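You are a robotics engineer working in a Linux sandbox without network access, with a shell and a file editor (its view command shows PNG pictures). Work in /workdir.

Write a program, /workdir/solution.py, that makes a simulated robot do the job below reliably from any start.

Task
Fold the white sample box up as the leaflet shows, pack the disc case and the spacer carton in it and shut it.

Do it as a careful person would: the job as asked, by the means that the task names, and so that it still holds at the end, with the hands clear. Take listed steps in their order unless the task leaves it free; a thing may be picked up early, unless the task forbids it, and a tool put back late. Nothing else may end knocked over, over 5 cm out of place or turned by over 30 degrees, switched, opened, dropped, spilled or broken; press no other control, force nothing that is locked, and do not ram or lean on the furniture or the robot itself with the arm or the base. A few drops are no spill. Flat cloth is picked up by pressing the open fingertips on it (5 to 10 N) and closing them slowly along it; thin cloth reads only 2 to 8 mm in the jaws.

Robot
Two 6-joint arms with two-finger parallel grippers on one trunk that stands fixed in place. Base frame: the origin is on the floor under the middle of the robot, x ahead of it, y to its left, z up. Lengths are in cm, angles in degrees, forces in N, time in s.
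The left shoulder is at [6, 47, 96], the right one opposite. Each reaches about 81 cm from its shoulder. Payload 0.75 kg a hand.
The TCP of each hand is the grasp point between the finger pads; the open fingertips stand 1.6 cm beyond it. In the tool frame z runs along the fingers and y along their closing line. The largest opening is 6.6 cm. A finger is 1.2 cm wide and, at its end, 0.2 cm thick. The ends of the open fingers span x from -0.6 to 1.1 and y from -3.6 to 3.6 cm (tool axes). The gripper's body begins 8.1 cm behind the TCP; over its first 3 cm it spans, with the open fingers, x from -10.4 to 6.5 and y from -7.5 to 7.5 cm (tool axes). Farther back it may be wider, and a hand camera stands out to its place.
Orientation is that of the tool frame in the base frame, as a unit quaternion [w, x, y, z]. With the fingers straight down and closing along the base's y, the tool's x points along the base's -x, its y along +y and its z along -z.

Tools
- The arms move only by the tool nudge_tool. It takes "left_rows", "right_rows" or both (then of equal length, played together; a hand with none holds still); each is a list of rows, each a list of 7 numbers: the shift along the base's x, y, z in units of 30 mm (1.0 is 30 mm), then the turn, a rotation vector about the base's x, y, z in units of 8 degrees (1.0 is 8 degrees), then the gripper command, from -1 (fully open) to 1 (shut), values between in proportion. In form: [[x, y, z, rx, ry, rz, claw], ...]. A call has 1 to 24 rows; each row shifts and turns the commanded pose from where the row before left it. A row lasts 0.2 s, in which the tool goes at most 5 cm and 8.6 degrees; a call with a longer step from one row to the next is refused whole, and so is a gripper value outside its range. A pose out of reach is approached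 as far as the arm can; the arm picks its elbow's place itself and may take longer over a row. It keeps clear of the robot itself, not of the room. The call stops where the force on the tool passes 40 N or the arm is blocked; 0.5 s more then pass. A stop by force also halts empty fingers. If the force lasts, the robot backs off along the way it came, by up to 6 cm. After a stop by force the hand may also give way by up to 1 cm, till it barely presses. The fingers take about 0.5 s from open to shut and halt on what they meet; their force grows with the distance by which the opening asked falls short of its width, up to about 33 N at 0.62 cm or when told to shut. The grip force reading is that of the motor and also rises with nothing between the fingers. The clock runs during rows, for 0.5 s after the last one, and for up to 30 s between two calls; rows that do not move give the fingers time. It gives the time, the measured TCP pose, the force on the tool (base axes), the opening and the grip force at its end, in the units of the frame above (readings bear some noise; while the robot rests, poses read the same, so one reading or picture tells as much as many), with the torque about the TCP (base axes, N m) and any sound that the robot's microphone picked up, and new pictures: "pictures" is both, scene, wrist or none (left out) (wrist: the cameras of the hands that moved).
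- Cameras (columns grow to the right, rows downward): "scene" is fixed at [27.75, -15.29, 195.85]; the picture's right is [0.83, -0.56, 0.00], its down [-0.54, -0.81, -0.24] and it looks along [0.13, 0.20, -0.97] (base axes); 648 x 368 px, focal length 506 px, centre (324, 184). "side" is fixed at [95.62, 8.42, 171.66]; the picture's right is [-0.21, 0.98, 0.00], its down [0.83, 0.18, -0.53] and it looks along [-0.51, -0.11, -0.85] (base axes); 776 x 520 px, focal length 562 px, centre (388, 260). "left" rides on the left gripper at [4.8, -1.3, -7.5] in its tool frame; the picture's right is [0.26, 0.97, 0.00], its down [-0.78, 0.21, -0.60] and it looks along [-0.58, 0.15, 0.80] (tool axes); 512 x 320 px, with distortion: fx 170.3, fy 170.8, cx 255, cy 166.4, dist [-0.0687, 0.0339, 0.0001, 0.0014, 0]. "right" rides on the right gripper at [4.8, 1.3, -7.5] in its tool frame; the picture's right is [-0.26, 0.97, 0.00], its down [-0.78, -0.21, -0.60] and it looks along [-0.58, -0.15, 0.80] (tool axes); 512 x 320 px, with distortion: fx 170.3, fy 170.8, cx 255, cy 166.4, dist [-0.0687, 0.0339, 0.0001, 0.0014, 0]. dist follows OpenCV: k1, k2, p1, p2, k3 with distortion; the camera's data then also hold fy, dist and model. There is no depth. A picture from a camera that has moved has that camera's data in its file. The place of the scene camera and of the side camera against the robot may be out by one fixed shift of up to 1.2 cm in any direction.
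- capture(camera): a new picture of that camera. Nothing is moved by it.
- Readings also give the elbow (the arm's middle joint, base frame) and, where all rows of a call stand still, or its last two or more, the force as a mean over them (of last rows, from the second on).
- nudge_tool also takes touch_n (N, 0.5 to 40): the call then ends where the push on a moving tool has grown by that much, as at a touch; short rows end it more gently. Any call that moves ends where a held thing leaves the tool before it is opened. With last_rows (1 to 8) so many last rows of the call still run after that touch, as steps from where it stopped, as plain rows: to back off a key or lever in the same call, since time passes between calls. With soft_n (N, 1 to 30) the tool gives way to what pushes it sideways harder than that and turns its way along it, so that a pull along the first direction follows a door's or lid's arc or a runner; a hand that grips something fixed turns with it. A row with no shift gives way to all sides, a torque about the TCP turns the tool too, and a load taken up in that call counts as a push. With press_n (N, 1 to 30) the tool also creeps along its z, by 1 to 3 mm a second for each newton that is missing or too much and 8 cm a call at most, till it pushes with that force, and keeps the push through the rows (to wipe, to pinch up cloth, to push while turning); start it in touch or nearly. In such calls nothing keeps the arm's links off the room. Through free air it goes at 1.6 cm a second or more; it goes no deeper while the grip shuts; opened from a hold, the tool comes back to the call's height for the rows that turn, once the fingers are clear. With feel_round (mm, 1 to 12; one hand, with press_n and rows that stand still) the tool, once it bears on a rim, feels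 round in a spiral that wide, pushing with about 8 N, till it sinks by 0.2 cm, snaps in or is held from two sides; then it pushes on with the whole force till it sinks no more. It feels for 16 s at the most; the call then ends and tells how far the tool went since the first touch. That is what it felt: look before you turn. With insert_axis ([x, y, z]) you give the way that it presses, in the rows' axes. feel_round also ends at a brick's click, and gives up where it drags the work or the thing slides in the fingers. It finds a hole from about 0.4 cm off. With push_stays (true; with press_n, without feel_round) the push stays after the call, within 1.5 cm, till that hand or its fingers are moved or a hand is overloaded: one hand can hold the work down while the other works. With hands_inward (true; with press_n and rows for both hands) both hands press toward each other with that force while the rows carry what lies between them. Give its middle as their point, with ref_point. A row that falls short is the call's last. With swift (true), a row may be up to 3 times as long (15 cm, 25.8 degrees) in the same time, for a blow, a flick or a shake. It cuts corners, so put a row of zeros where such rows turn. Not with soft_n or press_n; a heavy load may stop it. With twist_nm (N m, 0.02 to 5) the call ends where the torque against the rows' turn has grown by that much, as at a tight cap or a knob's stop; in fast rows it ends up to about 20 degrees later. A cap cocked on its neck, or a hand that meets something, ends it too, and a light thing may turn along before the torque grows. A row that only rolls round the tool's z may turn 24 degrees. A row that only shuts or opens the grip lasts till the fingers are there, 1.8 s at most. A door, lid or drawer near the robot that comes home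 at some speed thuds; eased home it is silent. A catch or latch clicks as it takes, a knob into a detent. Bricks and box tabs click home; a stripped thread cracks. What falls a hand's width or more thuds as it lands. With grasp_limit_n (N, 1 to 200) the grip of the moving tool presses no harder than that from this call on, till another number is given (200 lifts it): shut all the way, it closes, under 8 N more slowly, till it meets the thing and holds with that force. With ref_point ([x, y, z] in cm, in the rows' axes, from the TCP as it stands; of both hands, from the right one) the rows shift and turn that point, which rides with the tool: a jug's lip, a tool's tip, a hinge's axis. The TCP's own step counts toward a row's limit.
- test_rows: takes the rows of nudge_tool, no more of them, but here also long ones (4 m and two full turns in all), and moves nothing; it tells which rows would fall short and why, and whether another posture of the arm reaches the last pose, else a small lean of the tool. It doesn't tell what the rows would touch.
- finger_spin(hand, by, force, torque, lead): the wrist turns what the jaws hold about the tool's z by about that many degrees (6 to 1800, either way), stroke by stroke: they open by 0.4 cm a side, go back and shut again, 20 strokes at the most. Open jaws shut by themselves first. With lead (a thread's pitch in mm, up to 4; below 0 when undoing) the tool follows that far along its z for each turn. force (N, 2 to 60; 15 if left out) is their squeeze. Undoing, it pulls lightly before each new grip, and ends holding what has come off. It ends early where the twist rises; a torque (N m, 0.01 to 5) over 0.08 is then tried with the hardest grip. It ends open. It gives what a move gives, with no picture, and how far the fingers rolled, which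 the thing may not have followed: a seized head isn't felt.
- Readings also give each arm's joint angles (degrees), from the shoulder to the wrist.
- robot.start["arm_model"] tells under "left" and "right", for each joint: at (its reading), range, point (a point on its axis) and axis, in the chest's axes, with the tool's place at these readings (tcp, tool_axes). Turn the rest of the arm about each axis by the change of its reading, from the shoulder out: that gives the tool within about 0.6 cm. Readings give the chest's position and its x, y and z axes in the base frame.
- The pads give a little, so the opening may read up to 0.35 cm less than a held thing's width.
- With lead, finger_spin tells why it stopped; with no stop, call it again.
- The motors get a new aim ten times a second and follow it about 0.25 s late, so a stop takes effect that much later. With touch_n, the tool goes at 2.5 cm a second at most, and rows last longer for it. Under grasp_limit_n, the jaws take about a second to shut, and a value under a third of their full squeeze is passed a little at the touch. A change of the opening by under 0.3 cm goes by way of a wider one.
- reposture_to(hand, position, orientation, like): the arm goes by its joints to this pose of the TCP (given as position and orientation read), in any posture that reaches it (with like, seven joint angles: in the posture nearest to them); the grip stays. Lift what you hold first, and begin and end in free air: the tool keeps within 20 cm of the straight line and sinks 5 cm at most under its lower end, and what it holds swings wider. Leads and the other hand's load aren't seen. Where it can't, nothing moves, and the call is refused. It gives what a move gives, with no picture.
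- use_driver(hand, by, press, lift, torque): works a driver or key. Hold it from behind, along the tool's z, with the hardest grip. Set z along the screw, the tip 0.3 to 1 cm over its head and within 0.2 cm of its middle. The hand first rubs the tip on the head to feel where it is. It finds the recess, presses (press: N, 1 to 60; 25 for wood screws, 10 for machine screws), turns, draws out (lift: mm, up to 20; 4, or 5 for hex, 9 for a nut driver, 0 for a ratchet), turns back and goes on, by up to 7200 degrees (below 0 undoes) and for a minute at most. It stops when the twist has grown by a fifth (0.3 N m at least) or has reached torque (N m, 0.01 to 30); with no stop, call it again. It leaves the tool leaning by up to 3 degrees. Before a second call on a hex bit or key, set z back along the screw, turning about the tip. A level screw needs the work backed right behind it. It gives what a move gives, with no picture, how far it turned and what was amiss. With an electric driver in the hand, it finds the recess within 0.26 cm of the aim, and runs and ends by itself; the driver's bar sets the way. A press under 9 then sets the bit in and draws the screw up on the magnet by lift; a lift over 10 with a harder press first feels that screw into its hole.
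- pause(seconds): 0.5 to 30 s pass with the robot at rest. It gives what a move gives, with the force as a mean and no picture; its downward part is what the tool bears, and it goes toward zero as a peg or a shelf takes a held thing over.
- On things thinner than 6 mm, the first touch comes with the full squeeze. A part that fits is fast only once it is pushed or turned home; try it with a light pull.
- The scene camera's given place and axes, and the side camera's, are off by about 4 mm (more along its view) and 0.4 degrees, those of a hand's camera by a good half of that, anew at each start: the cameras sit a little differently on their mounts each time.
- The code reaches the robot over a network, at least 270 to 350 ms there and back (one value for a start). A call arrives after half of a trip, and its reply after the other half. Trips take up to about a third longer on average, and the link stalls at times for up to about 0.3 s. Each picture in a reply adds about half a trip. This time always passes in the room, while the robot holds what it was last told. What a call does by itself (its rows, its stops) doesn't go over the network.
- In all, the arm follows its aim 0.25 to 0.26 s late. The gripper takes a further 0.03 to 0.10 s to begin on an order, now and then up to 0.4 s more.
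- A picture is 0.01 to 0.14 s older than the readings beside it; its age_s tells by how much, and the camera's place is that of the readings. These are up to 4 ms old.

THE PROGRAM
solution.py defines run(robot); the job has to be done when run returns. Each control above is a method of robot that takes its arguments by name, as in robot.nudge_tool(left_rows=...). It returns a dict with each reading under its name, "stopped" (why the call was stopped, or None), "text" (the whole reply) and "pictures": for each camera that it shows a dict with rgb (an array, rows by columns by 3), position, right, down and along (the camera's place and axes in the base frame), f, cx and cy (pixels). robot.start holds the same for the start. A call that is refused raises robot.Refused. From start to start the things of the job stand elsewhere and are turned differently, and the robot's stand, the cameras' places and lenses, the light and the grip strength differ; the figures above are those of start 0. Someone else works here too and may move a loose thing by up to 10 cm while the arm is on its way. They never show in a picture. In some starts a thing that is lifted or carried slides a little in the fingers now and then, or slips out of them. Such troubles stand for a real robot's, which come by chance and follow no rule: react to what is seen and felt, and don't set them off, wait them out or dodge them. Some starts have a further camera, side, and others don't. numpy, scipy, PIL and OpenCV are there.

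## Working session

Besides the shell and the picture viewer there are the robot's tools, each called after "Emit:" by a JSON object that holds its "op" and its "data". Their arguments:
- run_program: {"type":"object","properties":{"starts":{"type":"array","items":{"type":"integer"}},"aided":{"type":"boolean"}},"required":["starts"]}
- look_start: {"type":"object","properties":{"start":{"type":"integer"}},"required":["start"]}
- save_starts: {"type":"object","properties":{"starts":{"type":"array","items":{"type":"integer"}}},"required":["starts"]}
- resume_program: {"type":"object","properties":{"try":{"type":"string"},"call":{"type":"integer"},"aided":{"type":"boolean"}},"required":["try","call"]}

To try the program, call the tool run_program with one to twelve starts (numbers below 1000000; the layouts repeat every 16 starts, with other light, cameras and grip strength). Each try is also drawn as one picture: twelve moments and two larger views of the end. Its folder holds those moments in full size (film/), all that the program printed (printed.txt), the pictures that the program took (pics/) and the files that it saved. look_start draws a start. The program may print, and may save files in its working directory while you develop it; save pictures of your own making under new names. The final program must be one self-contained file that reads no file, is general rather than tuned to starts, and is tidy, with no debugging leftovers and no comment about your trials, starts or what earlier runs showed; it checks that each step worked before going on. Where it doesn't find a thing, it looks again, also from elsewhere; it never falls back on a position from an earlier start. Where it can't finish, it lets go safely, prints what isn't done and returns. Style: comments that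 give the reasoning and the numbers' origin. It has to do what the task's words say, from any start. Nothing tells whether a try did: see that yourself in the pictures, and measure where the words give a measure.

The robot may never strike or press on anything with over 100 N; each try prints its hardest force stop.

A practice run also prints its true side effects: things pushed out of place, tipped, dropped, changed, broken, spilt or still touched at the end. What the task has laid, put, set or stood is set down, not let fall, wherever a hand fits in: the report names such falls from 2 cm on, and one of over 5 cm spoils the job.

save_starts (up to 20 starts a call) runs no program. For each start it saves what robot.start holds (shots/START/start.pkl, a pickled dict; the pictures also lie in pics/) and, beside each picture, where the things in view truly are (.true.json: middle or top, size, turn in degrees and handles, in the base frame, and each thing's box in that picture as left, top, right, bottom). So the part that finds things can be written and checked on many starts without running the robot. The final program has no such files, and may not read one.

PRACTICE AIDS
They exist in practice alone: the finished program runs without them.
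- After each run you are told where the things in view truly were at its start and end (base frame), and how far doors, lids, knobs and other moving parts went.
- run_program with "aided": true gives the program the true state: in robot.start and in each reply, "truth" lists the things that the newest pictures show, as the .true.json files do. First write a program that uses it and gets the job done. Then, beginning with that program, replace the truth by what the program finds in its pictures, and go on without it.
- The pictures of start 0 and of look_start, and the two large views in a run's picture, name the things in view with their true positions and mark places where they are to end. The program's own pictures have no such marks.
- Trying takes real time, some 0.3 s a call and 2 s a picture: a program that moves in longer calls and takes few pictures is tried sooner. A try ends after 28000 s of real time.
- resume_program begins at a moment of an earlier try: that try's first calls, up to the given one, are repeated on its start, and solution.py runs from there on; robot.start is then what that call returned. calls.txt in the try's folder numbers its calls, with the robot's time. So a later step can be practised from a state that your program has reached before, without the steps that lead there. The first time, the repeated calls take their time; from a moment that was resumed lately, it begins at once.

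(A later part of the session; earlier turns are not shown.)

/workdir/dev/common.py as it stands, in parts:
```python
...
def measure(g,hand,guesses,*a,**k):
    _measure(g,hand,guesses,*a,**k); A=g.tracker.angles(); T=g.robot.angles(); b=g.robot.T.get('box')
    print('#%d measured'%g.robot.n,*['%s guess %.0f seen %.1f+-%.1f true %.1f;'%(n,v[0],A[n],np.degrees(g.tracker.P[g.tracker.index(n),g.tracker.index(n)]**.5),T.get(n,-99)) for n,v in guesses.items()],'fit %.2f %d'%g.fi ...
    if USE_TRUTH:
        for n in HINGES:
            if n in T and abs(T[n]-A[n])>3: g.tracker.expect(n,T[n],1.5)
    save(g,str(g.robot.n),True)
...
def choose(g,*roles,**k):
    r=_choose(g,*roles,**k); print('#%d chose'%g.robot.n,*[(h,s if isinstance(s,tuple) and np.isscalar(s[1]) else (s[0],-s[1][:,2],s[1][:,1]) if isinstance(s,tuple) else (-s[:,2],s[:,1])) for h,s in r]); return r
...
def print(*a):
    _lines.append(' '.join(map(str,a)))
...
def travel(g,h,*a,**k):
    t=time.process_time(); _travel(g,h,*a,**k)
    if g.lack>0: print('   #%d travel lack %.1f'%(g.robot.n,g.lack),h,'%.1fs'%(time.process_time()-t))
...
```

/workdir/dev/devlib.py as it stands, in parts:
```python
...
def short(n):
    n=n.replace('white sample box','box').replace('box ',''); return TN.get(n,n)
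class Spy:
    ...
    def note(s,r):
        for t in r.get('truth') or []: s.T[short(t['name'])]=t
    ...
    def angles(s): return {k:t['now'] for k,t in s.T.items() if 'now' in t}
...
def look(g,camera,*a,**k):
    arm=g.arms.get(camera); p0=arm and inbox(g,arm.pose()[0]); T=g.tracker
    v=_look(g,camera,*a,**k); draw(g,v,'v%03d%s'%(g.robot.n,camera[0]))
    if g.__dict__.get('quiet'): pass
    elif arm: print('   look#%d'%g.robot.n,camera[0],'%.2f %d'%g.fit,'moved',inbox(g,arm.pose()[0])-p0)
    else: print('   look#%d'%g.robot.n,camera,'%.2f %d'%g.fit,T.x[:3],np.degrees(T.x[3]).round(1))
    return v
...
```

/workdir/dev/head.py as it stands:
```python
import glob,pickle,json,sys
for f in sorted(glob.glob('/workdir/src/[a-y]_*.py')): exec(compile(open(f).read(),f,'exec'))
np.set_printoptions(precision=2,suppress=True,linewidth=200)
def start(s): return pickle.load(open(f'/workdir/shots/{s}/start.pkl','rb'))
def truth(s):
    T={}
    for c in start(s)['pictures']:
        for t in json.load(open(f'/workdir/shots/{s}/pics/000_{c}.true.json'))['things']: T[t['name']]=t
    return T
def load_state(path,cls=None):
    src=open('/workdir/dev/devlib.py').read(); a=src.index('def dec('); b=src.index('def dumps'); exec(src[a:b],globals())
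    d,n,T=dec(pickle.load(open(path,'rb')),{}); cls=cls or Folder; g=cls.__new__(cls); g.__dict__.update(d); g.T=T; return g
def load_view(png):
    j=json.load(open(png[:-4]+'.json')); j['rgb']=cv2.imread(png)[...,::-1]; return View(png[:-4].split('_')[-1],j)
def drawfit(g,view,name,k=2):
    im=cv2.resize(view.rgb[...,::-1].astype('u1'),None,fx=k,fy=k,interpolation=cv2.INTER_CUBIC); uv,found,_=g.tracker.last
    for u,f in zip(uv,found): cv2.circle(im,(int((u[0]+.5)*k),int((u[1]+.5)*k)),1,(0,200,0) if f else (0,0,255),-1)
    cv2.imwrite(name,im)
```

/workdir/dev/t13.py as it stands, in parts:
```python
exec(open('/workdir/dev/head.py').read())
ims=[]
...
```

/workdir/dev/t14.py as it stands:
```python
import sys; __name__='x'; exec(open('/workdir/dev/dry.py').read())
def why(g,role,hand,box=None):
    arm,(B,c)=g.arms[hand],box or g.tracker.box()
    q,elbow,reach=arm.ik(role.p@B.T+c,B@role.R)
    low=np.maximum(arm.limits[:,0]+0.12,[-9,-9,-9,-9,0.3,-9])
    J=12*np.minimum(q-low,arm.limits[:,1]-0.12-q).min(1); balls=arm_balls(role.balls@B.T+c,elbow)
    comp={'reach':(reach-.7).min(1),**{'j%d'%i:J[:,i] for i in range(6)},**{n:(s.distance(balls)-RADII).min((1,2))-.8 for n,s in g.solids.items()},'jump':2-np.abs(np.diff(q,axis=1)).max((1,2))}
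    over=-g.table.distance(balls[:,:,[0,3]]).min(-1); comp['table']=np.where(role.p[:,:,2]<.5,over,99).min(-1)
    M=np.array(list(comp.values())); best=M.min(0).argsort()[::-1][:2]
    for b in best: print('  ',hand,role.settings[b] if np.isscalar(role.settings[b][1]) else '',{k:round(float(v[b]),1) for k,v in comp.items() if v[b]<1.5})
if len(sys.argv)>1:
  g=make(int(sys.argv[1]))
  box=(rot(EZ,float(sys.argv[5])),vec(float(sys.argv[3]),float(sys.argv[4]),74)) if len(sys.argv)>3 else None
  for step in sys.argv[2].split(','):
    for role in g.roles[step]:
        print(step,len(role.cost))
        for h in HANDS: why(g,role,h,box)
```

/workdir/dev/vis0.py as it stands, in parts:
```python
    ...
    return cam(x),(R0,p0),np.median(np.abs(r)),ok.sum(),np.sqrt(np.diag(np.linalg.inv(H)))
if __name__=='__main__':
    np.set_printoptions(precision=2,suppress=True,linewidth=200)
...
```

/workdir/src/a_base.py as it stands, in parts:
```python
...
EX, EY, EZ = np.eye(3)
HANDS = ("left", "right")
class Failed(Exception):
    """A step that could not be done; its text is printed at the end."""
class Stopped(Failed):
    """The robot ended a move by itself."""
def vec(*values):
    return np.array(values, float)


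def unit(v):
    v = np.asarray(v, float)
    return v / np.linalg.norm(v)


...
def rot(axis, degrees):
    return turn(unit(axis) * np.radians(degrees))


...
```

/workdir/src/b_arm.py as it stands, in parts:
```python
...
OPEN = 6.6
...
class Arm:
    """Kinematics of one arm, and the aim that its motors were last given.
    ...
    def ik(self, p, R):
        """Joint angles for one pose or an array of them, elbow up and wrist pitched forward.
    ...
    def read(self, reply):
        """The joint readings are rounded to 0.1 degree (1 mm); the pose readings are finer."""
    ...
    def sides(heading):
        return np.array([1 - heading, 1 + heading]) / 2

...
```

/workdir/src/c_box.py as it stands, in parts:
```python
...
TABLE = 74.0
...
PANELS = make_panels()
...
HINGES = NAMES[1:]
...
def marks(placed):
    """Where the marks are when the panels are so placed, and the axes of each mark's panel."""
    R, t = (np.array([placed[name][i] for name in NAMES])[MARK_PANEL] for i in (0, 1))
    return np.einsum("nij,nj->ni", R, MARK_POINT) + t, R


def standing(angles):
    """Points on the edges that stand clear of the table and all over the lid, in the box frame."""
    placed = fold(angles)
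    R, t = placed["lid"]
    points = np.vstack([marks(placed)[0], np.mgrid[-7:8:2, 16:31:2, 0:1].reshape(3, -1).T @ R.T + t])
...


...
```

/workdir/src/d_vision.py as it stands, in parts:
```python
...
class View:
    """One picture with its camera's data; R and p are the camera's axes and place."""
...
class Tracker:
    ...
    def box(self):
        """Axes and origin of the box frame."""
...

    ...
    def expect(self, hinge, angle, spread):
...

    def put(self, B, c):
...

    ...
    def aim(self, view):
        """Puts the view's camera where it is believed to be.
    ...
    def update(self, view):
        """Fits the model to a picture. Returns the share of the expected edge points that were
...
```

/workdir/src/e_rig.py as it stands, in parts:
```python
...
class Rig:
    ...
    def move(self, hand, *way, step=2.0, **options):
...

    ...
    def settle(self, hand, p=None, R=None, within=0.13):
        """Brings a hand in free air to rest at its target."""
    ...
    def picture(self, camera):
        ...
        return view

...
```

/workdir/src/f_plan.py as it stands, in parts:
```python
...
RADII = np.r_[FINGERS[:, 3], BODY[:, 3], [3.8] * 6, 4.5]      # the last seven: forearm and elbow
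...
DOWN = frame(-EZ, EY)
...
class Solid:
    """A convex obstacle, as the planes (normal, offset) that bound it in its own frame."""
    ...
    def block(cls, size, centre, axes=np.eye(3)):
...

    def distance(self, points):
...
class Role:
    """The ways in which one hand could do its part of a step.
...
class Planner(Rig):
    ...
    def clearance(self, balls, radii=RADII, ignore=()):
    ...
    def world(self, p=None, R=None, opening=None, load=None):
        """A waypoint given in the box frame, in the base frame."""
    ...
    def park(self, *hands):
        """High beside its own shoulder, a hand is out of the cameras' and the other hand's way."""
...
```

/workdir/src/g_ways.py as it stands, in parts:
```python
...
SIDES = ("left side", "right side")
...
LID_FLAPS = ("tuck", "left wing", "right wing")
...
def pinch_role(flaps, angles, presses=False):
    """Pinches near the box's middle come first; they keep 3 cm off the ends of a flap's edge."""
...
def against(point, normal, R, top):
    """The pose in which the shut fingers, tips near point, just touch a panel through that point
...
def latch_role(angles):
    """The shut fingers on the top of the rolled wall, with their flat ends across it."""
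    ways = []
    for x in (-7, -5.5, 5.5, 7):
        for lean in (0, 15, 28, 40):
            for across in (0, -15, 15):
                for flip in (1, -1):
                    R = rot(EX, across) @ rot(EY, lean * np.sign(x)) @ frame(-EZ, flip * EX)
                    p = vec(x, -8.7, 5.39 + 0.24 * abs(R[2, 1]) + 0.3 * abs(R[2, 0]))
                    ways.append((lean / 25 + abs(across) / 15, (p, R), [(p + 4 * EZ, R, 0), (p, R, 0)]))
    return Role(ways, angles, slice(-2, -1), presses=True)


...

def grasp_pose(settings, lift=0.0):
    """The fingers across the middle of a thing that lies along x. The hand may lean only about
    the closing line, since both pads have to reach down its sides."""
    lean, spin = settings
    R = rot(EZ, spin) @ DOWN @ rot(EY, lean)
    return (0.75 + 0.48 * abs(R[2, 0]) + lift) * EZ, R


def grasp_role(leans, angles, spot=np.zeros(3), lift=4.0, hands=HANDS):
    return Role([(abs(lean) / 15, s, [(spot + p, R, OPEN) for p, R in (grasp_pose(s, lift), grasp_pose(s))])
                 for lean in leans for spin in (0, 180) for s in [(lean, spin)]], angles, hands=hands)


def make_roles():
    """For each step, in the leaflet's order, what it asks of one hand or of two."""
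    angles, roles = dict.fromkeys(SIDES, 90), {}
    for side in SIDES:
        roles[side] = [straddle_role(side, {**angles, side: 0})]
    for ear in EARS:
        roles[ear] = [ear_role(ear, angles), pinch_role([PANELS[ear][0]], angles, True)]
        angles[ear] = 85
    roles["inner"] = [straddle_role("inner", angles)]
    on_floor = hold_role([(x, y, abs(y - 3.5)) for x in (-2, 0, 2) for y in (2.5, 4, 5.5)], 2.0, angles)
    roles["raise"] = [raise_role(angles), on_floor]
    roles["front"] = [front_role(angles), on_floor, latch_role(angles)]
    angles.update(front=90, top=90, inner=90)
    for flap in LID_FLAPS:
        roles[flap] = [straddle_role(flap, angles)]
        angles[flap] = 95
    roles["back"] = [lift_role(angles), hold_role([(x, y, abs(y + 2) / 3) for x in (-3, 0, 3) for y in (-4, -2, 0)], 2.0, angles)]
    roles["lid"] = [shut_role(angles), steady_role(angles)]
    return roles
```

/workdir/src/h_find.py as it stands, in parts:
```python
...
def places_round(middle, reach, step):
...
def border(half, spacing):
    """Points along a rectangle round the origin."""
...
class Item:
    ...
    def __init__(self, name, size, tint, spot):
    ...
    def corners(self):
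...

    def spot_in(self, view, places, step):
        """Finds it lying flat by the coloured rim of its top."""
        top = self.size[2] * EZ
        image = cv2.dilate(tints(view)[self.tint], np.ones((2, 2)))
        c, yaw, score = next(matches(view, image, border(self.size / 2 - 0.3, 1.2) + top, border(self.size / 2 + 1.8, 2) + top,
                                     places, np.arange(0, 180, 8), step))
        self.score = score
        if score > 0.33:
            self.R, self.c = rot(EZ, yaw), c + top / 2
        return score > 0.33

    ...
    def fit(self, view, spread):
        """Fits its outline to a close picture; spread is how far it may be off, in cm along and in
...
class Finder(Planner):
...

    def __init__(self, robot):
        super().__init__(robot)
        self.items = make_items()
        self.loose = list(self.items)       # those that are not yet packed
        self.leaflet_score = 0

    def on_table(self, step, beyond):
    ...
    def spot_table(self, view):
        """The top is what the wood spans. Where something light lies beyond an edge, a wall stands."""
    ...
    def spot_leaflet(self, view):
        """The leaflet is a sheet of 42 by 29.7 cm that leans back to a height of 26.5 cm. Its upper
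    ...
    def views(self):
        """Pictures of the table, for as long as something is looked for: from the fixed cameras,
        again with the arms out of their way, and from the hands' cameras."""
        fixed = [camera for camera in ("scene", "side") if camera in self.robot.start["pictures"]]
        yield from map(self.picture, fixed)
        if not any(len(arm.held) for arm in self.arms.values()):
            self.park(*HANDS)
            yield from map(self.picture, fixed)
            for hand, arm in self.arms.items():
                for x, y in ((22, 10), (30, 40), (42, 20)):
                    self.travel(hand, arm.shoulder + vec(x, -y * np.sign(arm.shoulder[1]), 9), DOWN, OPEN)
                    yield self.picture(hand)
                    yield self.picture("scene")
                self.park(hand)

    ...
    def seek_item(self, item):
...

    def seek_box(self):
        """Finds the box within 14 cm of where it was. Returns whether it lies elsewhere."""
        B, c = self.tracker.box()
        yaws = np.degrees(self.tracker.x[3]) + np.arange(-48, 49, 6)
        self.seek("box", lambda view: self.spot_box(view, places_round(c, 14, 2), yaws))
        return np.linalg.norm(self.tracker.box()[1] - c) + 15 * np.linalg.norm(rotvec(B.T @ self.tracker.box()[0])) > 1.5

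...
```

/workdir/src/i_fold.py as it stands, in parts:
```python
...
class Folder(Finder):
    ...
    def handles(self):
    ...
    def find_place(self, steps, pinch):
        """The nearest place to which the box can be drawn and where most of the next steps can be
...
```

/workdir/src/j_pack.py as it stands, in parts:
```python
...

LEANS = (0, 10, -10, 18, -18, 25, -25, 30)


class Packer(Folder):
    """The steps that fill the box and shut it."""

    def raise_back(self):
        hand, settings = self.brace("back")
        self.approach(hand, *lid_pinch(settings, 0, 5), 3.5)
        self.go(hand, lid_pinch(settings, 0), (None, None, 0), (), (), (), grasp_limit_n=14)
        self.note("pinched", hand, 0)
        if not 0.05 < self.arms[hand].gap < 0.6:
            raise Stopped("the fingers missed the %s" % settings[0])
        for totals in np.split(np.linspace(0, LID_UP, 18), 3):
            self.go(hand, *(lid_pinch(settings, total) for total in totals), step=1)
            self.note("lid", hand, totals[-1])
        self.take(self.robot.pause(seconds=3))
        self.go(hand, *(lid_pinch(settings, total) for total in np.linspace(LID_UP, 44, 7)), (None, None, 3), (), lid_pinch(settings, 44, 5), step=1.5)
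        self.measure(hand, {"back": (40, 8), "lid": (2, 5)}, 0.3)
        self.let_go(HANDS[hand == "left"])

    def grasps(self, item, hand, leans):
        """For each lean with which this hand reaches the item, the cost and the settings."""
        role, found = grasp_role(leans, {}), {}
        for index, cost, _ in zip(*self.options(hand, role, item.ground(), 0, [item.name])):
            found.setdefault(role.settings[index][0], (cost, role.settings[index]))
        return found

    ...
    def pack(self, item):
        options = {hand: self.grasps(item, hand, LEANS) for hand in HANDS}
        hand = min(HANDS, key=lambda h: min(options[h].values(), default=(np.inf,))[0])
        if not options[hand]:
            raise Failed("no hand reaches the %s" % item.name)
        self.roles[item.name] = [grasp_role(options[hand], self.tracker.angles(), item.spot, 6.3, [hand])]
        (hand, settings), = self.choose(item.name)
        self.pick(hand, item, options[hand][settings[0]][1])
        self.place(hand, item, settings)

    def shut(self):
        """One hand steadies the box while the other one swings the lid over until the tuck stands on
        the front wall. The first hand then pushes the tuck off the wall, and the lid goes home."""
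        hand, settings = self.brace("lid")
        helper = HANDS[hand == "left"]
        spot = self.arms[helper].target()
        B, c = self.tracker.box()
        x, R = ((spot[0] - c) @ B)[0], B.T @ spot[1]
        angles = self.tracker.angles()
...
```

```bash
cd /workdir; cp -r src bak/src_$(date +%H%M); python - <<'E'
import re
def sub(f,a,b,n=1):
    s=open(f).read(); assert s.count(a)>=1,(f,a); open(f,'w').write(s.replace(a,b) if n==0 else s.replace(a,b,n))
s=open('src/g_ways.py').read()
a=s.index('def grasp_pose('); b=s.index('def make_roles')
s=s[:a]+'''def grasp_pose(settings, lift=0.0):
    """The fingers across a block that lies along x, so far off its middle toward the hand. The hand
    may lean only about the closing line, since both pads have to reach down the block's sides."""
    lean, off, spin = settings
    R = rot(EZ, spin) @ DOWN @ rot(EY, lean)
    return rot(EZ, spin) @ vec(off * np.sign(lean), 0, 0.75 + 0.48 * abs(R[2, 0]) + lift), R


def grasp_role(grips, angles, spot=np.zeros(3), lift=4.0, hands=HANDS):
    return Role([(abs(lean) / 15 + off / 2, s, [(spot + p, R, OPEN) for p, R in (grasp_pose(s, lift), grasp_pose(s))])
                 for lean, off in grips for spin in (0, 180) for s in [(lean, off, spin)]], angles, hands=hands)


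def rake_role(size, out, pull):
    """The shut fingers behind the face of a block that looks toward out, drawing it along by pull."""
    ways = []
    for lean, toward in [(0, 0)] + [(lean, toward) for lean in (25, 42, 52) for toward in range(0, 360, 20)]:
        for yaw in (90, 270):
            R = rot(EZ, toward) @ rot(EX, lean) @ rot(EZ, yaw) @ DOWN
            p = against(out * size / 2 + (size[2] - 1) * EZ, out, R, size[2])[0]
            way = [(p + shift, R, 0.0) for shift in (0.7 * out + 4 * EZ, 0.7 * out, -pull * out, (0.5 - pull) * out + 4 * EZ)]
            ways.append((lean / 20, way, way))
    return Role(ways, {})


'''+s[b:]
s=s.replace("""        for lean in (0, 15, 28, 40):
            for across in (0, -15, 15):""","""        for lean in (0, 15, 28, 40):
            for across in (0, -15, 15, -28):""")
open('src/g_ways.py','w').write(s)

s=open('src/j_pack.py').read()
a=s.index('    def grasps('); b=s.index('    def shut(')
s=s[:a]+'''    def grasps(self, item, hand, role, ground=None, least=0.0):
        """For each grip with which this hand reaches the item, the cost and the settings."""
        (B, c), found = self.tracker.box(), {}
        walls = standing(self.tracker.angles()) @ B.T + c
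        for index, cost, balls in zip(*self.options(hand, role, ground or item.ground(), least, [item.name])):
            if (cdist(balls[-1], walls).min(1, initial=99) > RADII).all():
                found.setdefault(role.settings[index][:2], (cost, role.settings[index]))
        return found

    def rim(self, item, ground):
        return border(item.size / 2, 2) @ ground[0].T + ground[1]

    def fits(self, item, ground):
        """Whether an item can lie there, on the table and with room for the fingers."""
        rim, placed = self.rim(item, ground), self.tracker.placed()
        blank = np.vstack([marks(placed)[0][::3], *(R @ vec(*PANELS[name][3].mean(0), 0) + t for name, (R, t) in placed.items())])
        return (self.table.distance(rim).max() < -1 and self.clearance(rim + EZ, 0, [item.name]) > 2
                and cdist(rim[:, :2], blank[:, :2]).min() > 2.8)

    def aside(self, item, ground):
        """How far an item would lie from the blank if that lay where both hands reach it best."""
        lid = np.sign(self.tracker.box()[0][1, 1])
        return Solid.block((28, 56, 50), vec(42, 7 * lid, TABLE)).distance(self.rim(item, ground)).min()

    def find_stowage(self, item):
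        """Hand, settings there and here, and the place that is most out of the way."""
        options = {hand: self.grasps(item, hand, FETCHING) for hand in HANDS}
        hands = [hand for hand in HANDS if options[hand]]
        grounds = [(rot(EZ, yaw), c) for c in self.on_table(2, -3) for yaw in range(0, 180, 15)
                   if any(np.linalg.norm(c - self.arms[hand].shoulder) < 72 for hand in hands)]
        for ground in sorted(grounds, key=lambda g: 0.05 * np.linalg.norm(g[1] - item.c) - min(8, self.aside(item, g))):
            for hand in hands:
                if self.grasps(item, hand, EASY, ground, 1.0) and self.fits(item, ground):
                    there = self.grasps(item, hand, FETCHING, ground, 0.5)
                    grips = sorted(there.keys() & options[hand].keys(), key=lambda g: there[g][0] + options[hand][g][0])
                    if grips:
                        return hand, options[hand][grips[0]][1], there[grips[0]][1], ground
        return None

    def find_rake(self, item):
        """The hand and its way for the shortest pull after which the item can be gripped."""
        B, c = item.ground()
        for pull in (4, 7, 10):
            for out in (EY, -EY, EX, -EX):
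                end = B, c - pull * B @ out
                if self.fits(item, end) and any(self.grasps(item, hand, FETCHING, end, 1.0) for hand in HANDS):
                    plan = self.plan([rake_role(item.size, out, pull)], (B, c), ignore=[item.name])
                    if plan:
                        return plan[0]
        return None

    def clear(self, items):
        """Moves one of these items to where it is out of the way and easy to pick, or at least
        rakes it to where it can be gripped."""
        for item in items:
            stowage = self.find_stowage(item)
            if stowage:
                hand, here, there, ground = stowage
                self.pick(hand, item, here)
                self.place(hand, item, there, lambda: ground, 4)
                return self.stowed.add(item.name)
        for item in items:
            rake = self.find_rake(item)
            if rake:
                return self.rake(item, *rake)
        raise Failed("no hand reaches the %s" % items[0].name)

    def reach(self, hand, item, p, R, opening):
        """Takes a hand to a pose given in the item's frame, and corrects it by its own camera."""
        def pose():
            B, c = item.ground()
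            return B @ p + c, B @ R

        if np.linalg.norm(self.arms[hand].pose()[0] - pose()[0]) > 3:
            self.park(HANDS[hand == "left"])
            self.travel(hand, *pose(), opening)
        self.settle(hand, *pose())
        self.locate(hand, item)

    def rake(self, item, hand, way):
        self.reach(hand, item, *way[0][:2], 0.0)
        B, c = item.ground()
        way = [(B @ p + c, B @ R, gap) for p, R, gap in way]
        self.settle(hand, *way[0][:2])
        self.move(hand, *way[1:], step=0.6)
        self.park(hand)
        self.seek_item(item)

    def pick(self, hand, item, settings):
        arm = self.arms[hand]

        def pose(lift):
            (B, c), (p, R) = item.ground(), grasp_pose(settings, lift)
            return B @ p + c, B @ R

        for lift in (4, 2.3):
            self.reach(hand, item, *grasp_pose(settings, lift), OPEN)
        self.settle(hand, *pose(2.3))
        self.move(hand, pose(0), step=0.7)
        self.note("down", hand, 0)
        self.move(hand, (None, None, item.size[1] - 1), (), (), (), (), grasp_limit_n=25)
        self.note("gripped", hand, 0)
        if abs(arm.gap - item.size[1]) > 0.5:
            raise Stopped("the fingers missed the %s" % item.name)
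        item.attach(arm)
        self.solids.pop(item.name, None)
        self.move(hand, pose(3), step=1, carrying=True)

    def place(self, hand, item, settings, ground, height):
        """Sets a held item down from that height. ground tells the axes and the point on which
        it is to lie; the item may have slid in the fingers, so it is looked at first."""
        arm = self.arms[hand]

        def pose(lift, off=0):
            (B, c), (p, R) = ground(), grasp_pose(settings, lift)
            return B @ p + c - off, B @ R

        self.travel(hand, *pose(height))
        for _ in range(2):
            self.settle(hand, *pose(height))
            view = self.look(hand)
        item.follow(arm)
        share = item.fit(view, np.r_[0.6, 0.6, 0.4, np.radians((5, 5, 5))])
        self.note("in hand %.2f" % share, hand, 0)
        off = (item.c - arm.pose()[0] + pose(0)[0] - ground()[1]) * [1, 1, 0]
        item.attach(arm)
        self.settle(hand, *pose(height, off))
        self.move(hand, pose(0.7, off), step=1, carrying=True)
        self.move(hand, pose(0, off), (None, None, None, -5 * EZ), step=0.3)
        self.note("set", hand, 0)
        self.move(hand, (None, None, item.size[1] + 0.8, 0 * EZ), (), (), pose(3, off), pose(height + 0.5, off), step=1.2)
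        arm.held = np.zeros((0, 3))
        item.R, item.c = ground()[0], ground()[1] + item.size[2] / 2 * EZ
        self.locate(hand, item)

    def pack(self, item):
        for _ in range(4):
            options = {hand: self.grasps(item, hand, PACKING) for hand in HANDS}
            if any(options.values()):
                break
            self.clear([item] + [other for other in self.loose if other is not item and other.name not in self.stowed])
        else:
            raise Failed("no hand reaches the %s" % item.name)
        hand = min(HANDS, key=lambda h: min(options[h].values(), default=(np.inf,))[0])
        self.roles[item.name] = [grasp_role(options[hand], self.tracker.angles(), item.spot, 6.3, [hand])]
        (hand, settings), = self.choose(item.name)
        self.pick(hand, item, options[hand][settings[:2]][1])
        self.place(hand, item, settings, lambda: (self.tracker.box()[0], self.world(item.spot)[0]), 6.3)
        if np.linalg.norm(item.ground()[1] - self.world(item.spot)[0]) > 1.5:
            raise Stopped("the %s lies amiss" % item.name)
        self.loose.remove(item)
        del self.solids[item.name]

'''+s[b:]
s=s.replace("LEANS = (0, 10, -10, 18, -18, 25, -25, 30)\n",'''# Grips, as the hand's lean and its distance from the item's middle. Only the upright ones fit
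# between the box's walls; the others reach up to 9 cm farther.
UPRIGHT = [(lean, 0) for lean in (0, 10, -10, 18, -18, 25, -25, 30)]
EASY, PACKING = grasp_role(UPRIGHT[:-1], {}), grasp_role(UPRIGHT, {})
FETCHING = grasp_role(UPRIGHT + [(lean, off) for lean in (25, -25, 38, -38, -48) for off in (0.01, 2, 3.8)], {})
''')
s=s.replace('''    def raise_back(self):''','''    def __init__(self, robot):
        super().__init__(robot)
        self.todo[-1:-1] = [item.name for item in self.items]
        self.stowed = set()

    def raise_back(self):''')
s=s.replace('''self.measure(hand, {"back": (40, 8), "lid": (2, 5)}, 0.3)''','''self.measure(hand, {"back": (34, 8), "lid": (2, 5)}, 0.3)''')
open('src/j_pack.py','w').write(s)

sub('src/h_find.py','''    def spot_in(self''','''    def attach(self, arm):
        p, R = arm.pose()
        self.in_hand, arm.held = (R.T @ self.R, (self.c - p) @ R), (self.corners() - p) @ R

    def follow(self, arm):
        p, R = arm.pose()
        self.R, self.c = R @ self.in_hand[0], p + R @ self.in_hand[1]

    def spot_in(self''')
sub('src/h_find.py','''    def seek_box(self):''','''    def locate(self, hand, item):
        """Fits an item that lies flat to a picture from a hand's camera."""
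        view, before = self.picture(hand), item.c
        spread = np.r_[1, 1, 0.3, np.radians((1, 1, 4))]
        share = item.fit(view, spread)
        if share < 0.6:
            if not item.spot_in(view, places_round(before, 14, 1), 1) or item.fit(view, spread) < 0.6:
                item.c = before
                raise Stopped("the %s is not where it was" % item.name)
        self.note("located %.2f" % share, hand, np.linalg.norm(item.c - before))
        self.solids[item.name] = Solid.block(item.size, item.c, item.R)
        if np.linalg.norm(item.c - before) > 3:
            raise Stopped("the %s has moved" % item.name)

    def seek_box(self):''')
E
cat > dev/dry.py <<'E'
exec(open('/workdir/dev/head.py').read())
import time
class R: pass
def make(s):
    r=R(); r.start=start(s); g=Packer(r); v=View('scene',r.start['pictures']['scene']); g.tracker.aim(v)
    T={**truth(s%16),**truth(s%16+16)}; b=T['white sample box']
    g.spot_table(v); g.tracker.put(rot(EZ,b['yaw']),vec(*b['centre'])); g.tracker.update(v); g.tracker.put(rot(EZ,b['yaw']),vec(*b['centre'])); g.tracker.x[2]=74
    g.spot_leaflet(v); v2=View('side',r.start['pictures']['side']); g.spot_leaflet(v2)
    for it in g.items:
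        t=T[it.name]; lay(g,it,(rot(EZ,t['yaw']),vec(*t['centre'][:2],74)))
    return g
def lay(g,it,ground):
    it.R=ground[0]; it.c=ground[1]+it.size[2]/2*EZ; g.solids[it.name]=Solid.block(it.size,it.c,it.R)
def setang(g,step):
    A={'raise':{'front':20},'front':dict(front=90,top=90,inner=90),'back':dict(back=40)}.get(step,{step:90} if step in HINGES else {})
    for k,v in A.items(): g.tracker.expect(k,v,1)
def fake(g,out):
    def pick(h,it,s): out.append(' <%s %s %s'%(it.name[:4],h[0],s[:2]))
    def place(h,it,s,ground,height):
        lay(g,it,ground()); out.append('->%.0f,%.0f,%.0f a%.0f>'%(*it.c[:2],it.yaw(),g.aside(it,it.ground())) if height<5 else '>')
    def rake(it,h,way):
        B,c=it.ground(); d=B@(way[2][0]-way[1][0]); d*=1-0.7/np.linalg.norm(d); lay(g,it,(B,c+d)); out.append(' <rake %s %s %.0f lean %.0f>'%(it.name[:4],h[0],np.linalg.norm(d),np.degrees(np.arccos(-way[0][1][2,2]))))
    def relocate(steps):
        place=g.handles() and g.find_place(steps,pinch_role(g.handles(),g.tracker.angles()))
        if not place: raise Failed('no place '+steps[0])
        g.tracker.put(*place[0][-1]); out.append(' [%s: %s %.0f,%.0f,%.0f n%d]'%(steps[0],place[1][0],*g.tracker.x[:2],np.degrees(g.tracker.x[3]),g.found))
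    g.pick,g.place,g.rake,g.relocate=pick,place,rake,relocate; g.park=lambda *a:None
if __name__=='__main__':
  for s in map(int,sys.argv[2:]):
    g=make(s); t=time.time(); out=['%d:'%s]; fake(g,out)
    try:
        while g.todo:
            g.tidy(); step=g.next_step()
            if step in [it.name for it in g.items]: g.pack([it for it in g.items if it.name==step][0])
            elif sys.argv[1]=='all': g.choose(step)
            setang(g,step); g.todo.remove(step)
    except Failed as e: out.append(' FAIL %s'%e)
    print(''.join(out),'%.0fs'%(time.time()-t),flush=True)
E
cat > src/k_job.py <<'E'

# ---------------------------------------------------------------- the job

class Job(Packer):
    """Takes the steps in turn, and takes a step again if something stopped it."""

    def tidy(self):
        """Clears the items out of the place where the blank is folded."""
        for _ in range(5 * ("front" in self.todo)):
            items = [item for item in self.loose if item.name not in self.stowed and self.aside(item, item.ground()) < 2]
            if items:
                self.clear(items)

    def next_step(self):
        """The box can be moved only by a flap that stands, so any flap in reach may come first."""
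        steps = self.todo if self.handles() else [flap for flap in SIDES + LID_FLAPS if self.plan(self.roles[flap])]
        if not steps:
            raise Failed("no hand reaches a flap of the box")
        return steps[0]
E
sed -i 's/g=Packer(r)/g=Job(r)/' dev/dry.py
(python dev/dry.py items 0 1 2 3 4 5 6 7 > /tmp/a.txt 2>&1 &  python dev/dry.py items 8 9 10 11 12 13 14 15 >/tmp/b.txt 2>&1; wait); cat /tmp/a.txt /tmp/b.txt
```

```text
0: <disc r (25, 0)->63,-18,75 a3> [disc case: l 40,5,15 n2] <disc r (25, 0)> <spac l (30, 0)> 1s
1: <disc r (-18, 0)->63,-30,15 a7> <disc r (-25, 0)> FAIL no hand reaches the spacer carton 1s
2: <disc r (-18, 0)->67,-28,30 a7> <spac l (38, 2)->37,52,45 a11> [disc case: l 42,5,24 n2] <disc r (25, 0)> <spac l (0, 0)> 7s
3: <disc r (-25, 3.8)->67,-20,15 a4> <disc r (-25, 0)> FAIL no hand reaches the spacer carton 0s
4: <spac r (18, 0)->61,-32,0 a8> FAIL no hand reaches the disc case 1s
5: <disc r (10, 0)> <spac r (-10, 0)> 0s
6: <disc r (25, 0)->67,-28,60 a8> FAIL no hand reaches the spacer carton 0s
7: <disc l (38, 0.01)->25,50,150 a9> <spac l (30, 0)->27,66,60 a25> <disc l (18, 0)> <spac l (10, 0)> 7s
8: [disc case: l 47,2,12 n2] <disc r (30, 0)> <spac r (18, 0)> 0s
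9: <disc r (25, 0)> <spac r (0, 0)> 0s
10: <disc r (25, 0)->67,-28,60 a8> <disc r (-25, 0)> FAIL no hand reaches the spacer carton 1s
11: <disc r (0, 0)->37,-32,0 a8> [disc case: l 41,-1,-14 n2] <disc r (18, 0)> <spac r (0, 0)> 1s
12: [disc case: r 34,1,-12 n2] <disc r (-18, 0)> <spac r (0, 0)> 0s
13: [disc case: l 45,1,3 n2] <disc r (30, 0)> <spac r (10, 0)> 0s
14: <rake disc r 7 lean 25> <disc r (25, 2)->25,-32,0 a8> <disc r (18, 0)> <spac r (-10, 0)> 2s
15: <disc r (25, 0.01)->67,-20,0 a5> <spac r (-18, 0)->59,-30,15 a6> [disc case: l 38,6,17 n2] <disc r (-25, 0)> <spac r (-18, 0)> 3s
```

```bash
cd /workdir; cat > dev/t18.py <<'E'
import sys; A=sys.argv[1:]; sys.argv=sys.argv[:1]; exec(open('/workdir/dev/t14.py').read())
for s in A:
    s,i=map(int,s.split(':')); g=make(s); it=g.items[i]; B,c=it.ground(); print(s,it.name,c,it.yaw())
    sol=g.solids.pop(it.name)
    for h in HANDS: why(g,FETCHING,h,(B,c))
    for out in (EY,-EY,EX,-EX):
        if min((B@out)@unit(c-a.shoulder) for a in g.arms.values())<-0.3 and max((B@out)@unit(c-a.shoulder) for a in g.arms.values())<0.3: continue
        print(' out',B@out,[(int(g.fits(it,(B,c-p*B@out))),[len(g.grasps(it,h,FETCHING,(B,c-p*B@out),1.0)) for h in HANDS]) for p in (4,7,10,13)])
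        for h in HANDS: 
            if (B@out)@unit(c-g.arms[h].shoulder)>0.3: why(g,rake_role(it.size,out,7),h,(B,c))
E
sed -i 's/argsort()\[::-1\]\[:2\]/argsort()[::-1][:1]/' dev/t14.py; python dev/t18.py 1:1 3:1 4:0 6:1 10:1
```

```text
1 spacer carton [ 68.9 -15.9  74. ] 115.0
   left (-48, 3.8, 180) {'reach': -11.2, 'j1': -4.3, 'j2': 0.5, 'disc case': -1.0}
   right (-10, 0, 0) {'reach': -10.4, 'j1': -3.3, 'j2': 0.5}
 out [0.91 0.42 0.  ] [(0, [0, 0]), (0, [0, 0]), (0, [0, 0]), (0, [0, 11])]
   left  {'reach': -15.0, 'j1': -4.5, 'j2': 0.5, 'platform': 0.9, 'disc case': -1.6}
   right  {'reach': -0.3, 'j1': -3.4, 'j4': -3.3, 'disc case': 0.7, 'jump': 0.5}
 out [ 0.42 -0.91  0.  ] [(0, [0, 0]), (0, [0, 0]), (0, [0, 0]), (0, [0, 0])]
   left  {'reach': -22.1, 'j1': -4.4, 'j2': 0.5, 'disc case': -1.6}
3 spacer carton [66.6 15.8 74. ] -91.0
   left (25, 3.8, 180) {'reach': -3.6, 'j1': -3.6, 'j2': 0.5}
   right (-48, 3.8, 180) {'reach': -14.5, 'j1': -4.3, 'j2': 0.5, 'disc case': 0.0}
 out [ 1.   -0.02  0.  ] [(0, [0, 0]), (0, [6, 0]), (0, [13, 0]), (0, [18, 0])]
   left  {'reach': 1.3, 'j1': -1.7, 'j4': -0.7, 'jump': 1.1}
   right  {'reach': -15.6, 'j1': -4.5, 'j2': 0.5, 'platform': 0.9}
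 out [-0.02 -1.    0.  ] [(1, [0, 0]), (1, [0, 0]), (1, [0, 0]), (1, [0, 0])]
   left  {'j1': -0.6, 'j4': -1.0, 'jump': 1.1}
 out [0.02 1.   0.  ] [(1, [0, 0]), (1, [0, 0]), (0, [0, 0]), (0, [0, 0])]
   right  {'reach': -18.6, 'j1': -4.5, 'j2': 0.5, 'platform': -0.7}
4 disc case [64.8 14.3 74. ] -39.0
   left (-25, 0, 0) {'reach': 1.2, 'j1': -0.6, 'leaflet': -1.8}
   right (-25, 0, 0) {'reach': -24.8, 'j1': -3.5, 'j2': 0.5, 'platform': -0.5, 'leaflet': -1.8}
 out [0.63 0.78 0.  ] [(0, [0, 0]), (0, [0, 0]), (0, [2, 0]), (0, [4, 0])]
   right  {'reach': -15.2, 'j1': -4.6, 'j2': 0.5}
 out [ 0.78 -0.63  0.  ] [(0, [0, 0]), (0, [0, 0]), (0, [0, 0]), (0, [0, 0])]
   left  {'reach': -4.0, 'j1': -4.1, 'j2': 0.5, 'leaflet': -1.5, 'jump': 1.2}
6 spacer carton [61.1 -4.  74. ] 173.0
   left (-38, 2, 180) {'reach': -3.7, 'j1': -4.0, 'j2': 0.5, 'platform': 0.0, 'disc case': 1.1}
   right (-48, 3.8, 180) {'j1': -1.1, 'disc case': 0.5}
 out [-0.12 -0.99  0.  ] [(1, [0, 0]), (0, [3, 0]), (0, [3, 0]), (0, [0, 0])]
   left  {'reach': -4.4, 'j1': -4.2, 'j2': 0.5, 'j5': -0.4, 'platform': 1.0}
 out [0.12 0.99 0.  ] [(1, [0, 0]), (0, [0, 0]), (0, [0, 0]), (0, [0, 4])]
   right  {'reach': 0.8, 'j1': -2.1, 'j4': -0.5, 'disc case': -1.6, 'jump': 1.4}
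 out [ 0.99 -0.12  0.  ] [(0, [0, 0]), (0, [0, 2]), (0, [5, 5]), (0, [8, 8])]
   left  {'reach': -7.1, 'j1': -4.7, 'j2': 0.5, 'leaflet': 0.6}
   right  {'reach': -2.9, 'j1': -4.1, 'j2': 0.5, 'disc case': 0.3, 'jump': 1.3}
10 spacer carton [ 65.3 -11.7  74. ] -88.0
   left (-48, 3.8, 0) {'reach': -10.8, 'j1': -4.3, 'j2': 0.5}
   right (25, 3.8, 0) {'reach': -3.9, 'j1': -3.6, 'j2': 0.5, 'disc case': 0.4}
 out [1.   0.03 0.  ] [(0, [0, 0]), (0, [0, 0]), (0, [0, 0]), (0, [0, 0])]
   left  {'reach': -11.8, 'j1': -4.6, 'j2': 0.5, 'platform': 1.4}
   right  {'reach': 1.1, 'j1': -1.8, 'j4': -1.6, 'disc case': -1.6, 'jump': 0.7}
 out [ 0.03 -1.    0.  ] [(1, [0, 0]), (1, [0, 0]), (1, [0, 0]), (1, [0, 0])]
   left  {'reach': -14.7, 'j1': -4.5, 'j2': 0.5, 'platform': -0.3, 'disc case': -1.6}
 out [-0.03  1.    0.  ] [(0, [0, 0]), (0, [0, 0]), (0, [0, 0]), (0, [0, 0])]
   right  {'j1': -1.4, 'j4': -1.4, 'disc case': -1.6, 'jump': 1.5}
```

```bash
cd /workdir; grep -h "hand \[" runs/059*/out.txt runs/058*/out.txt; python - <<'E'
exec(open('/workdir/dev/head.py').read())
st=start(0); a=Arm('right',st); print(np.degrees(a.limits).T,a.upper,a.forearm,a.hand)
for lean in (20,30,35,40,45,50,55,60):
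  for z in (75.2,76.4):
    R=rot(EY,-lean)@DOWN
    rs=np.arange(55,80,.1); q,_,sp=a.ik(a.shoulder*[1,1,0]+z*EZ+rs[:,None]*EX,np.tile(R,(len(rs),1,1)))
    ok=(q[:,1]<a.limits[1,1]-0.05)&(sp>.3); i=np.flatnonzero(ok)[-1]; print(lean,z,'%.1f'%rs[i],np.degrees(q[i]).round(),end=' | ')
  print()
E
```

```text
box 4 hand [-1.48 -2.87 -0.01] thing [-0.7 -1.4  0. ] F [0.6 1.8 2.4] [-0.6 -2.1  3.2]
box 9 hand [-1.5 -3.   0. ] thing [-1.  -2.1  0. ] F [ 1.3  1.7 11.4] [0.9 1.  7.6]
box 4 hand [-2.23 -2.63  0.03] thing [-0.4 -0.6  0. ] F [4.7 5.8 4. ] [-2.7 -4.5  1.4]
box 9 hand [-2.13 -2.41 -0.05] thing [-0.4 -0.5  0. ] F [2.  1.3 7.1] [ 0.8 -0.4  8.8]
spacer carton 4 hand [-2.76 -0.99 -0.02] thing [-0.8 -0.4  0.4] F [-2.3 -1.6  9.2] [-0.1  0.4  3.4]
spacer carton 9 hand [-2.94 -1.13  0.04] thing [-1.7 -1.   0. ] F [-2.  -0.6 12.3] [ 3.1  0.  10.8]
[[-175. -104.    2. -175. -105. -175.]
 [ 175.   70.  178.  175.  126.  175.]] [ 5.95 -0.   30.  ] 29.997689911058153 [ 0.37  0.   21.58]
20 75.2 66.2 [ 0. 67. 36.  0. 57.  0.] | 20 76.4 66.4 [ 0. 67. 34.  0. 59.  0.] | 
30 75.2 69.3 [ 0. 67. 39.  0. 44.  0.] | 30 76.4 69.6 [ 0. 67. 36.  0. 47.  0.] | 
35 75.2 70.6 [ 0. 67. 41.  0. 37.  0.] | 35 76.4 70.9 [ 0. 67. 39.  0. 39.  0.] | 
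40 75.2 71.7 [ 0. 67. 43.  0. 30.  0.] | 40 76.4 72.1 [ 0. 67. 41.  0. 32.  0.] | 
45 75.2 72.6 [ 0. 67. 46.  0. 22.  0.] | 45 76.4 73.1 [ 0. 67. 43.  0. 25.  0.] | 
50 75.2 73.3 [ 0. 67. 49.  0. 14.  0.] | 50 76.4 73.9 [ 0. 67. 46.  0. 17.  0.] | 
55 75.2 73.7 [ 0. 67. 52.  0.  6.  0.] | 55 76.4 74.4 [ 0. 67. 49.  0.  9.  0.] | 
60 75.2 73.9 [  0.  67.  55. 180.   2. 180.] | 60 76.4 74.6 [ 0. 67. 52.  0.  1.  0.] | grep: runs/058*/out.txt: No such file or directory
```

```bash
cd /workdir; python - <<'E'
import cv2,numpy as np
ims=[cv2.imread(f'shots/{s}/pics/000_side.png')[60:460,100:700] for s in (4,3,1,6)]
cv2.imwrite('/tmp/m.png',np.vstack([np.hstack(ims[:2]),np.hstack(ims[2:])]))
E
python - <<'E'
import sys; sys.argv=sys.argv[:1]; __name__='x'; exec(open('/workdir/dev/dry.py').read())
g=make(4); print(g.leaflet, truth(4).get('leaflet'), g.solids['leaflet'].distance(g.items[0].corners()))
E
```

```text
(array([47.75, 40.25, 74.  ]), np.float64(306.75)) {'name': 'leaflet', 'centre': [47.5, 41.8, 87.3], 'size': [42.0, 19.3, 26.5], 'yaw': -54.0, 'tilt': 0, 'foot_top_z': [74.0, 100.5], 'box': [133, 0, 431, 210]} [ 3.96  3.96  2.63  2.63 16.36 16.36 15.03 15.03]
```

View /tmp/m.png

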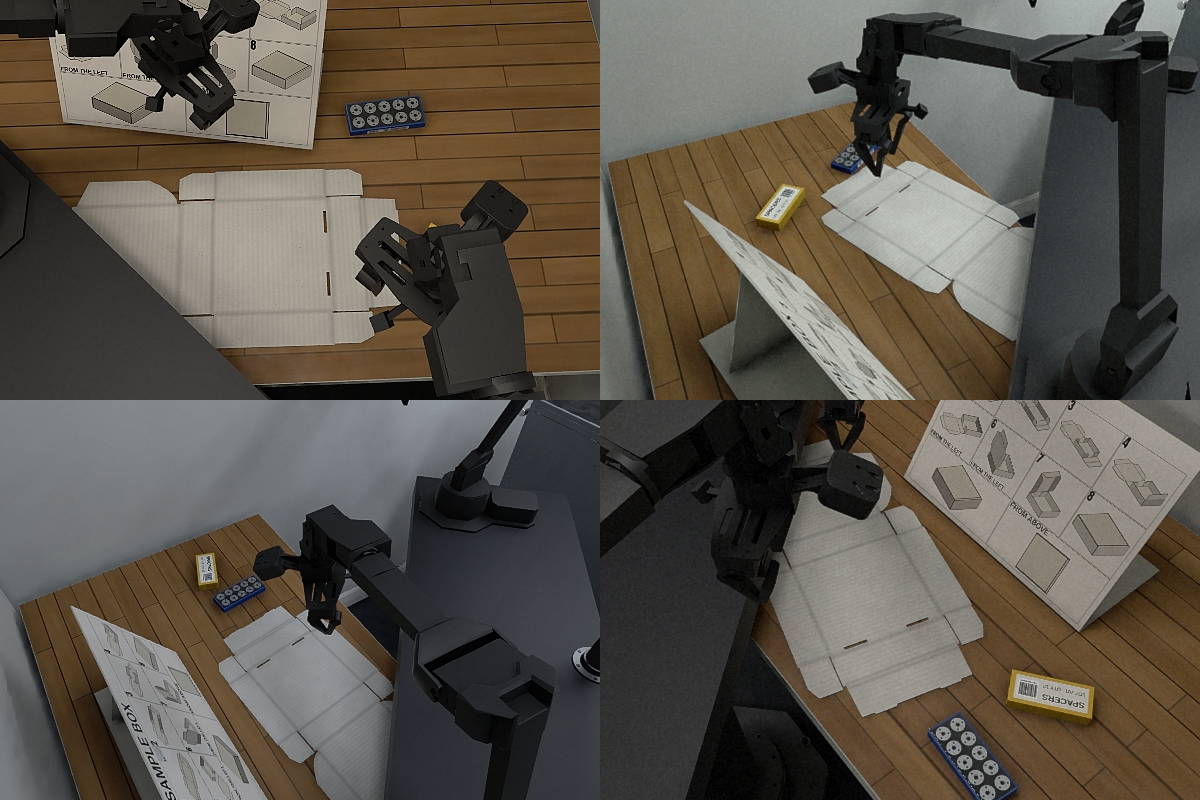

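```bash
cd /workdir; python - <<'E'
def sub(f,a,b):
    s=open(f).read(); assert s.count(a)>=1,(f,a); open(f,'w').write(s.replace(a,b))
s=open('src/g_ways.py').read()
a=s.index('def grasp_pose('); b=s.index('def make_roles')
s=s[:a]+'''def grasp_pose(settings, lift=0.0):
    """The fingers across a block that lies along x, so far off its middle toward the hand. The hand
    leans about the closing line and rolls only a little, since both pads have to reach down the
    block's sides."""
    (lean, off, roll), spin = settings
    R = rot(EZ, spin) @ rot(EX, roll) @ DOWN @ rot(EY, lean)
    return rot(EZ, spin) @ vec(off * np.sign(lean), 0, 0.75 + np.abs(R[2, :2]) @ (0.48, 1.2) + lift), R


def grasp_role(grips, angles, spot=np.zeros(3), lift=4.0, hands=HANDS):
    return Role([(abs(grip[0]) / 15 + grip[1] / 2 + abs(grip[2]) / 6, s,
                  [(spot + p, R, OPEN) for p, R in (grasp_pose(s, lift), grasp_pose(s))])
                 for grip in grips for spin in (0, 180) for s in [(grip, spin)]], angles, hands=hands)


def rake_role(size, out):
    """The shut fingers pressed behind the face of a block that looks toward out, and drawn back by
    4.5 cm. If they reach only its top, the block follows about half of that."""
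    ways = []
    for lean, toward in [(0, 0)] + [(lean, toward) for lean in (25, 38, 46) for toward in range(0, 360, 15)]:
        for yaw in (90, 270):
            R = rot(EZ, toward) @ rot(EX, lean) @ rot(EZ, yaw) @ DOWN
            edge = (out / 2 + EZ) * size
            for cost, p in ((0, against(edge - 0.5 * EZ, out, R, size[2])[0]), (5, edge - 0.9 * out + 0.48 * abs(R[2, 0]) * EZ)):
                ways.append((cost + lean / 20, (p, R, out), [(p + shift, R, 0.0) for shift in (3 * EZ, 0, -4.5 * out)]))
    return Role(ways, {})


'''+s[b:]
open('src/g_ways.py','w').write(s)
f='src/j_pack.py'
sub(f,'''UPRIGHT = [(lean, 0) for lean''','''UPRIGHT = [(lean, 0, 0) for lean''')
sub(f,'''FETCHING = grasp_role(UPRIGHT + [(lean, off) for lean in (25, -25, 38, -38, -48) for off in (0.01, 2, 3.8)], {})''',
'''FETCHING = grasp_role([(lean, off, roll) for lean in (0, 14, -14, 26, -26, 38, -38, -46) for off in (0, 2, 3.8)
                       for roll in (0, -10, 10) if abs(lean) > 20 or not off], {})''')
sub(f,"as the hand's lean and its distance from the item's middle.","as the hand's lean, its distance from the item's middle and its roll.")
sub(f,"role.settings[index][:2], (cost","role.settings[index][0], (cost")
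sub(f,"options[hand][settings[:2]][1]","options[hand][settings[0]][1]")
sub(f,"for pull in (4, 7, 10):","for pull in (4, 7, 10, 13):")
sub(f,"rake_role(item.size, out, pull)","rake_role(item.size, out)")
s=open(f).read(); a=s.index('    def rake('); b=s.index('    def pick(')
s=s[:a]+'''    def rake(self, item, hand, settings):
        p, R, out = settings
        self.reach(hand, item, p + 3 * EZ, R, 0.0)
        B, c = item.ground()
        p, out = B @ p + c, B @ out
        self.settle(hand, p + EZ, B @ R)
        self.move(hand, (p,), (None, None, None, -8 * EZ), (p - 4.5 * out, None, None, -8 * EZ - 2 * out),
                  (None, None, None, 0 * EZ), (p - 4.2 * out + 4 * EZ,), step=0.5)
        self.park(hand)
        self.seek_item(item)

'''+s[b:]
s=s.replace("        for _ in range(4):\n            options = {hand: self.grasps(item, hand, PACKING)","        for _ in range(10):\n            options = {hand: self.grasps(item, hand, PACKING)")
open(f,'w').write(s)
s=open('dev/dry.py').read(); a=s.index('    def rake('); b=s.index('    def relocate')
s=s[:a]+'''    def rake(it,h,s):
        B,c=it.ground(); top=s[0]@s[2]<abs(it.size@s[2])/2-.5; lay(g,it,(B,c-B@s[2]*(1.5 if top else 4))); out.append(' <rake %s %s %d %.0f>'%(it.name[:4],h[0],top,np.degrees(np.arccos(-s[1][2,2]))))
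'''+s[b:]
s=s.replace("h[0],s[:2])","h[0],s[0])")
open('dev/dry.py','w').write(s)
E
(python dev/dry.py all 0 1 2 3 4 5 6 7 > /tmp/a.txt 2>&1 &  python dev/dry.py all 8 9 10 11 12 13 14 15 >/tmp/b.txt 2>&1; wait); cat /tmp/a.txt /tmp/b.txt | sed 's/, /,/g'
```

```text
0: <disc r (26,0,0)->63,-18,75 a3> [left side: l 40,9,36 n2] [right back ear: r 44,-1,8 n3] [front: r 40,5,29 n2] [left wing: r 48,3,29 n4] <disc r (30,0,0)> [spacer carton: l 46,5,22 n2] <spac l (30,0,0)> 8s
1: <disc r (-26,0,0)->63,-30,15 a7> [left back ear: r 41,-6,23 n6] [front: r 37,-4,23 n2] [left wing: r 35,-10,-12 n3] <disc r (-10,0,0)> <rake spac r 1 46> <rake spac r 1 38> <rake spac r 0 38> <rake spac r 0 25> <spac r (0,0,0)> [lid: r 35,-8,-12 n1] 13s
2: <disc r (-26,0,0)->67,-28,30 a7> <spac l (38,2,0)->37,52,45 a11> [left back ear: l 44,-3,10 n12] <disc r (18,0,0)> [spacer carton: r 42,-1,3 n2] <spac l (30,0,0)> 17s
3: <disc r (-26,2,0)->67,-20,15 a4> [left back ear: l 43,-2,9 n12] <disc r (25,0,0)> <rake spac l 1 38> <spac l (26,3.8,-10)->69,24,0 a7> [spacer carton: r 41,-0,9 n2] <spac l (25,0,0)> 8s
4: <spac r (14,0,0)->61,-32,0 a8> [left back ear: r 40,-4,23 n6] [front: r 38,-2,23 n2] [left wing: r 50,-4,44 n3] FAIL no hand reaches the disc case 16s
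5: [left side: l 40,-1,6 n9] [left wing: r 42,-1,6 n4] <disc r (18,0,0)> <spac r (-10,0,0)> 6s
6: <disc r (26,0,0)->67,-28,60 a8> <spac r (-26,3.8,10)->65,-16,15 a3> [left side: l 39,10,44 n2] [right back ear: r 41,-12,16 n3] [inner: r 39,-2,23 n4] [left wing: r 51,-2,51 n3] <disc r (-25,0,0)> <spac r (-25,0,0)> [lid: r 51,-0,37 n1] 17s
7: <disc l (38,0,0)->25,50,150 a9> <spac l (26,0,0)->27,66,60 a25> [left back ear: l 40,-2,17 n6] [front: r 44,-2,10 n6] <disc l (18,0,0)> [spacer carton: r 42,0,10 n2] <spac l (25,0,0)> 18s
8: [left side: l 39,-2,12 n9] [left wing: r 43,-2,5 n4] <disc r (18,0,0)> <spac r (0,0,0)> 9s
9: [inner: l 40,-2,-7 n8] <disc r (10,0,0)> <spac r (0,0,0)> 1s
10: <disc r (26,0,0)->67,-28,60 a8> [left back ear: l 40,0,15 n6] [left wing: r 44,-4,8 n4] <disc r (18,0,0)> <rake spac r 1 38> <rake spac r 0 46> <spac r (-26,2,-10)->69,-28,45 a9> <spac r (-25,0,0)> 11s
11: <disc r (0,0,0)->37,-32,0 a8> [inner: l 43,-3,-7 n8] <disc r (18,0,0)> <spac r (0,0,0)> 2s
12: [left side: r 42,-3,-5 n13] <disc r (18,0,0)> <spac r (0,0,0)> 4s
13: [right side: l 39,-1,-4 n13] <disc r (10,0,0)> <spac r (0,0,0)> 3s
14: <disc r (26,0,10)->25,-32,0 a8> [right back ear: r 43,-4,6 n11] <disc r (18,0,0)> <spac r (0,0,0)> 4s
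15: <disc r (26,0,0)->67,-20,0 a5> <spac r (-26,0,0)->59,-30,15 a6> [left back ear: r 40,-0,17 n8] [left wing: l 38,-8,-4 n4] <disc r (-25,0,0)> <spac r (-10,0,0)> 14s
```

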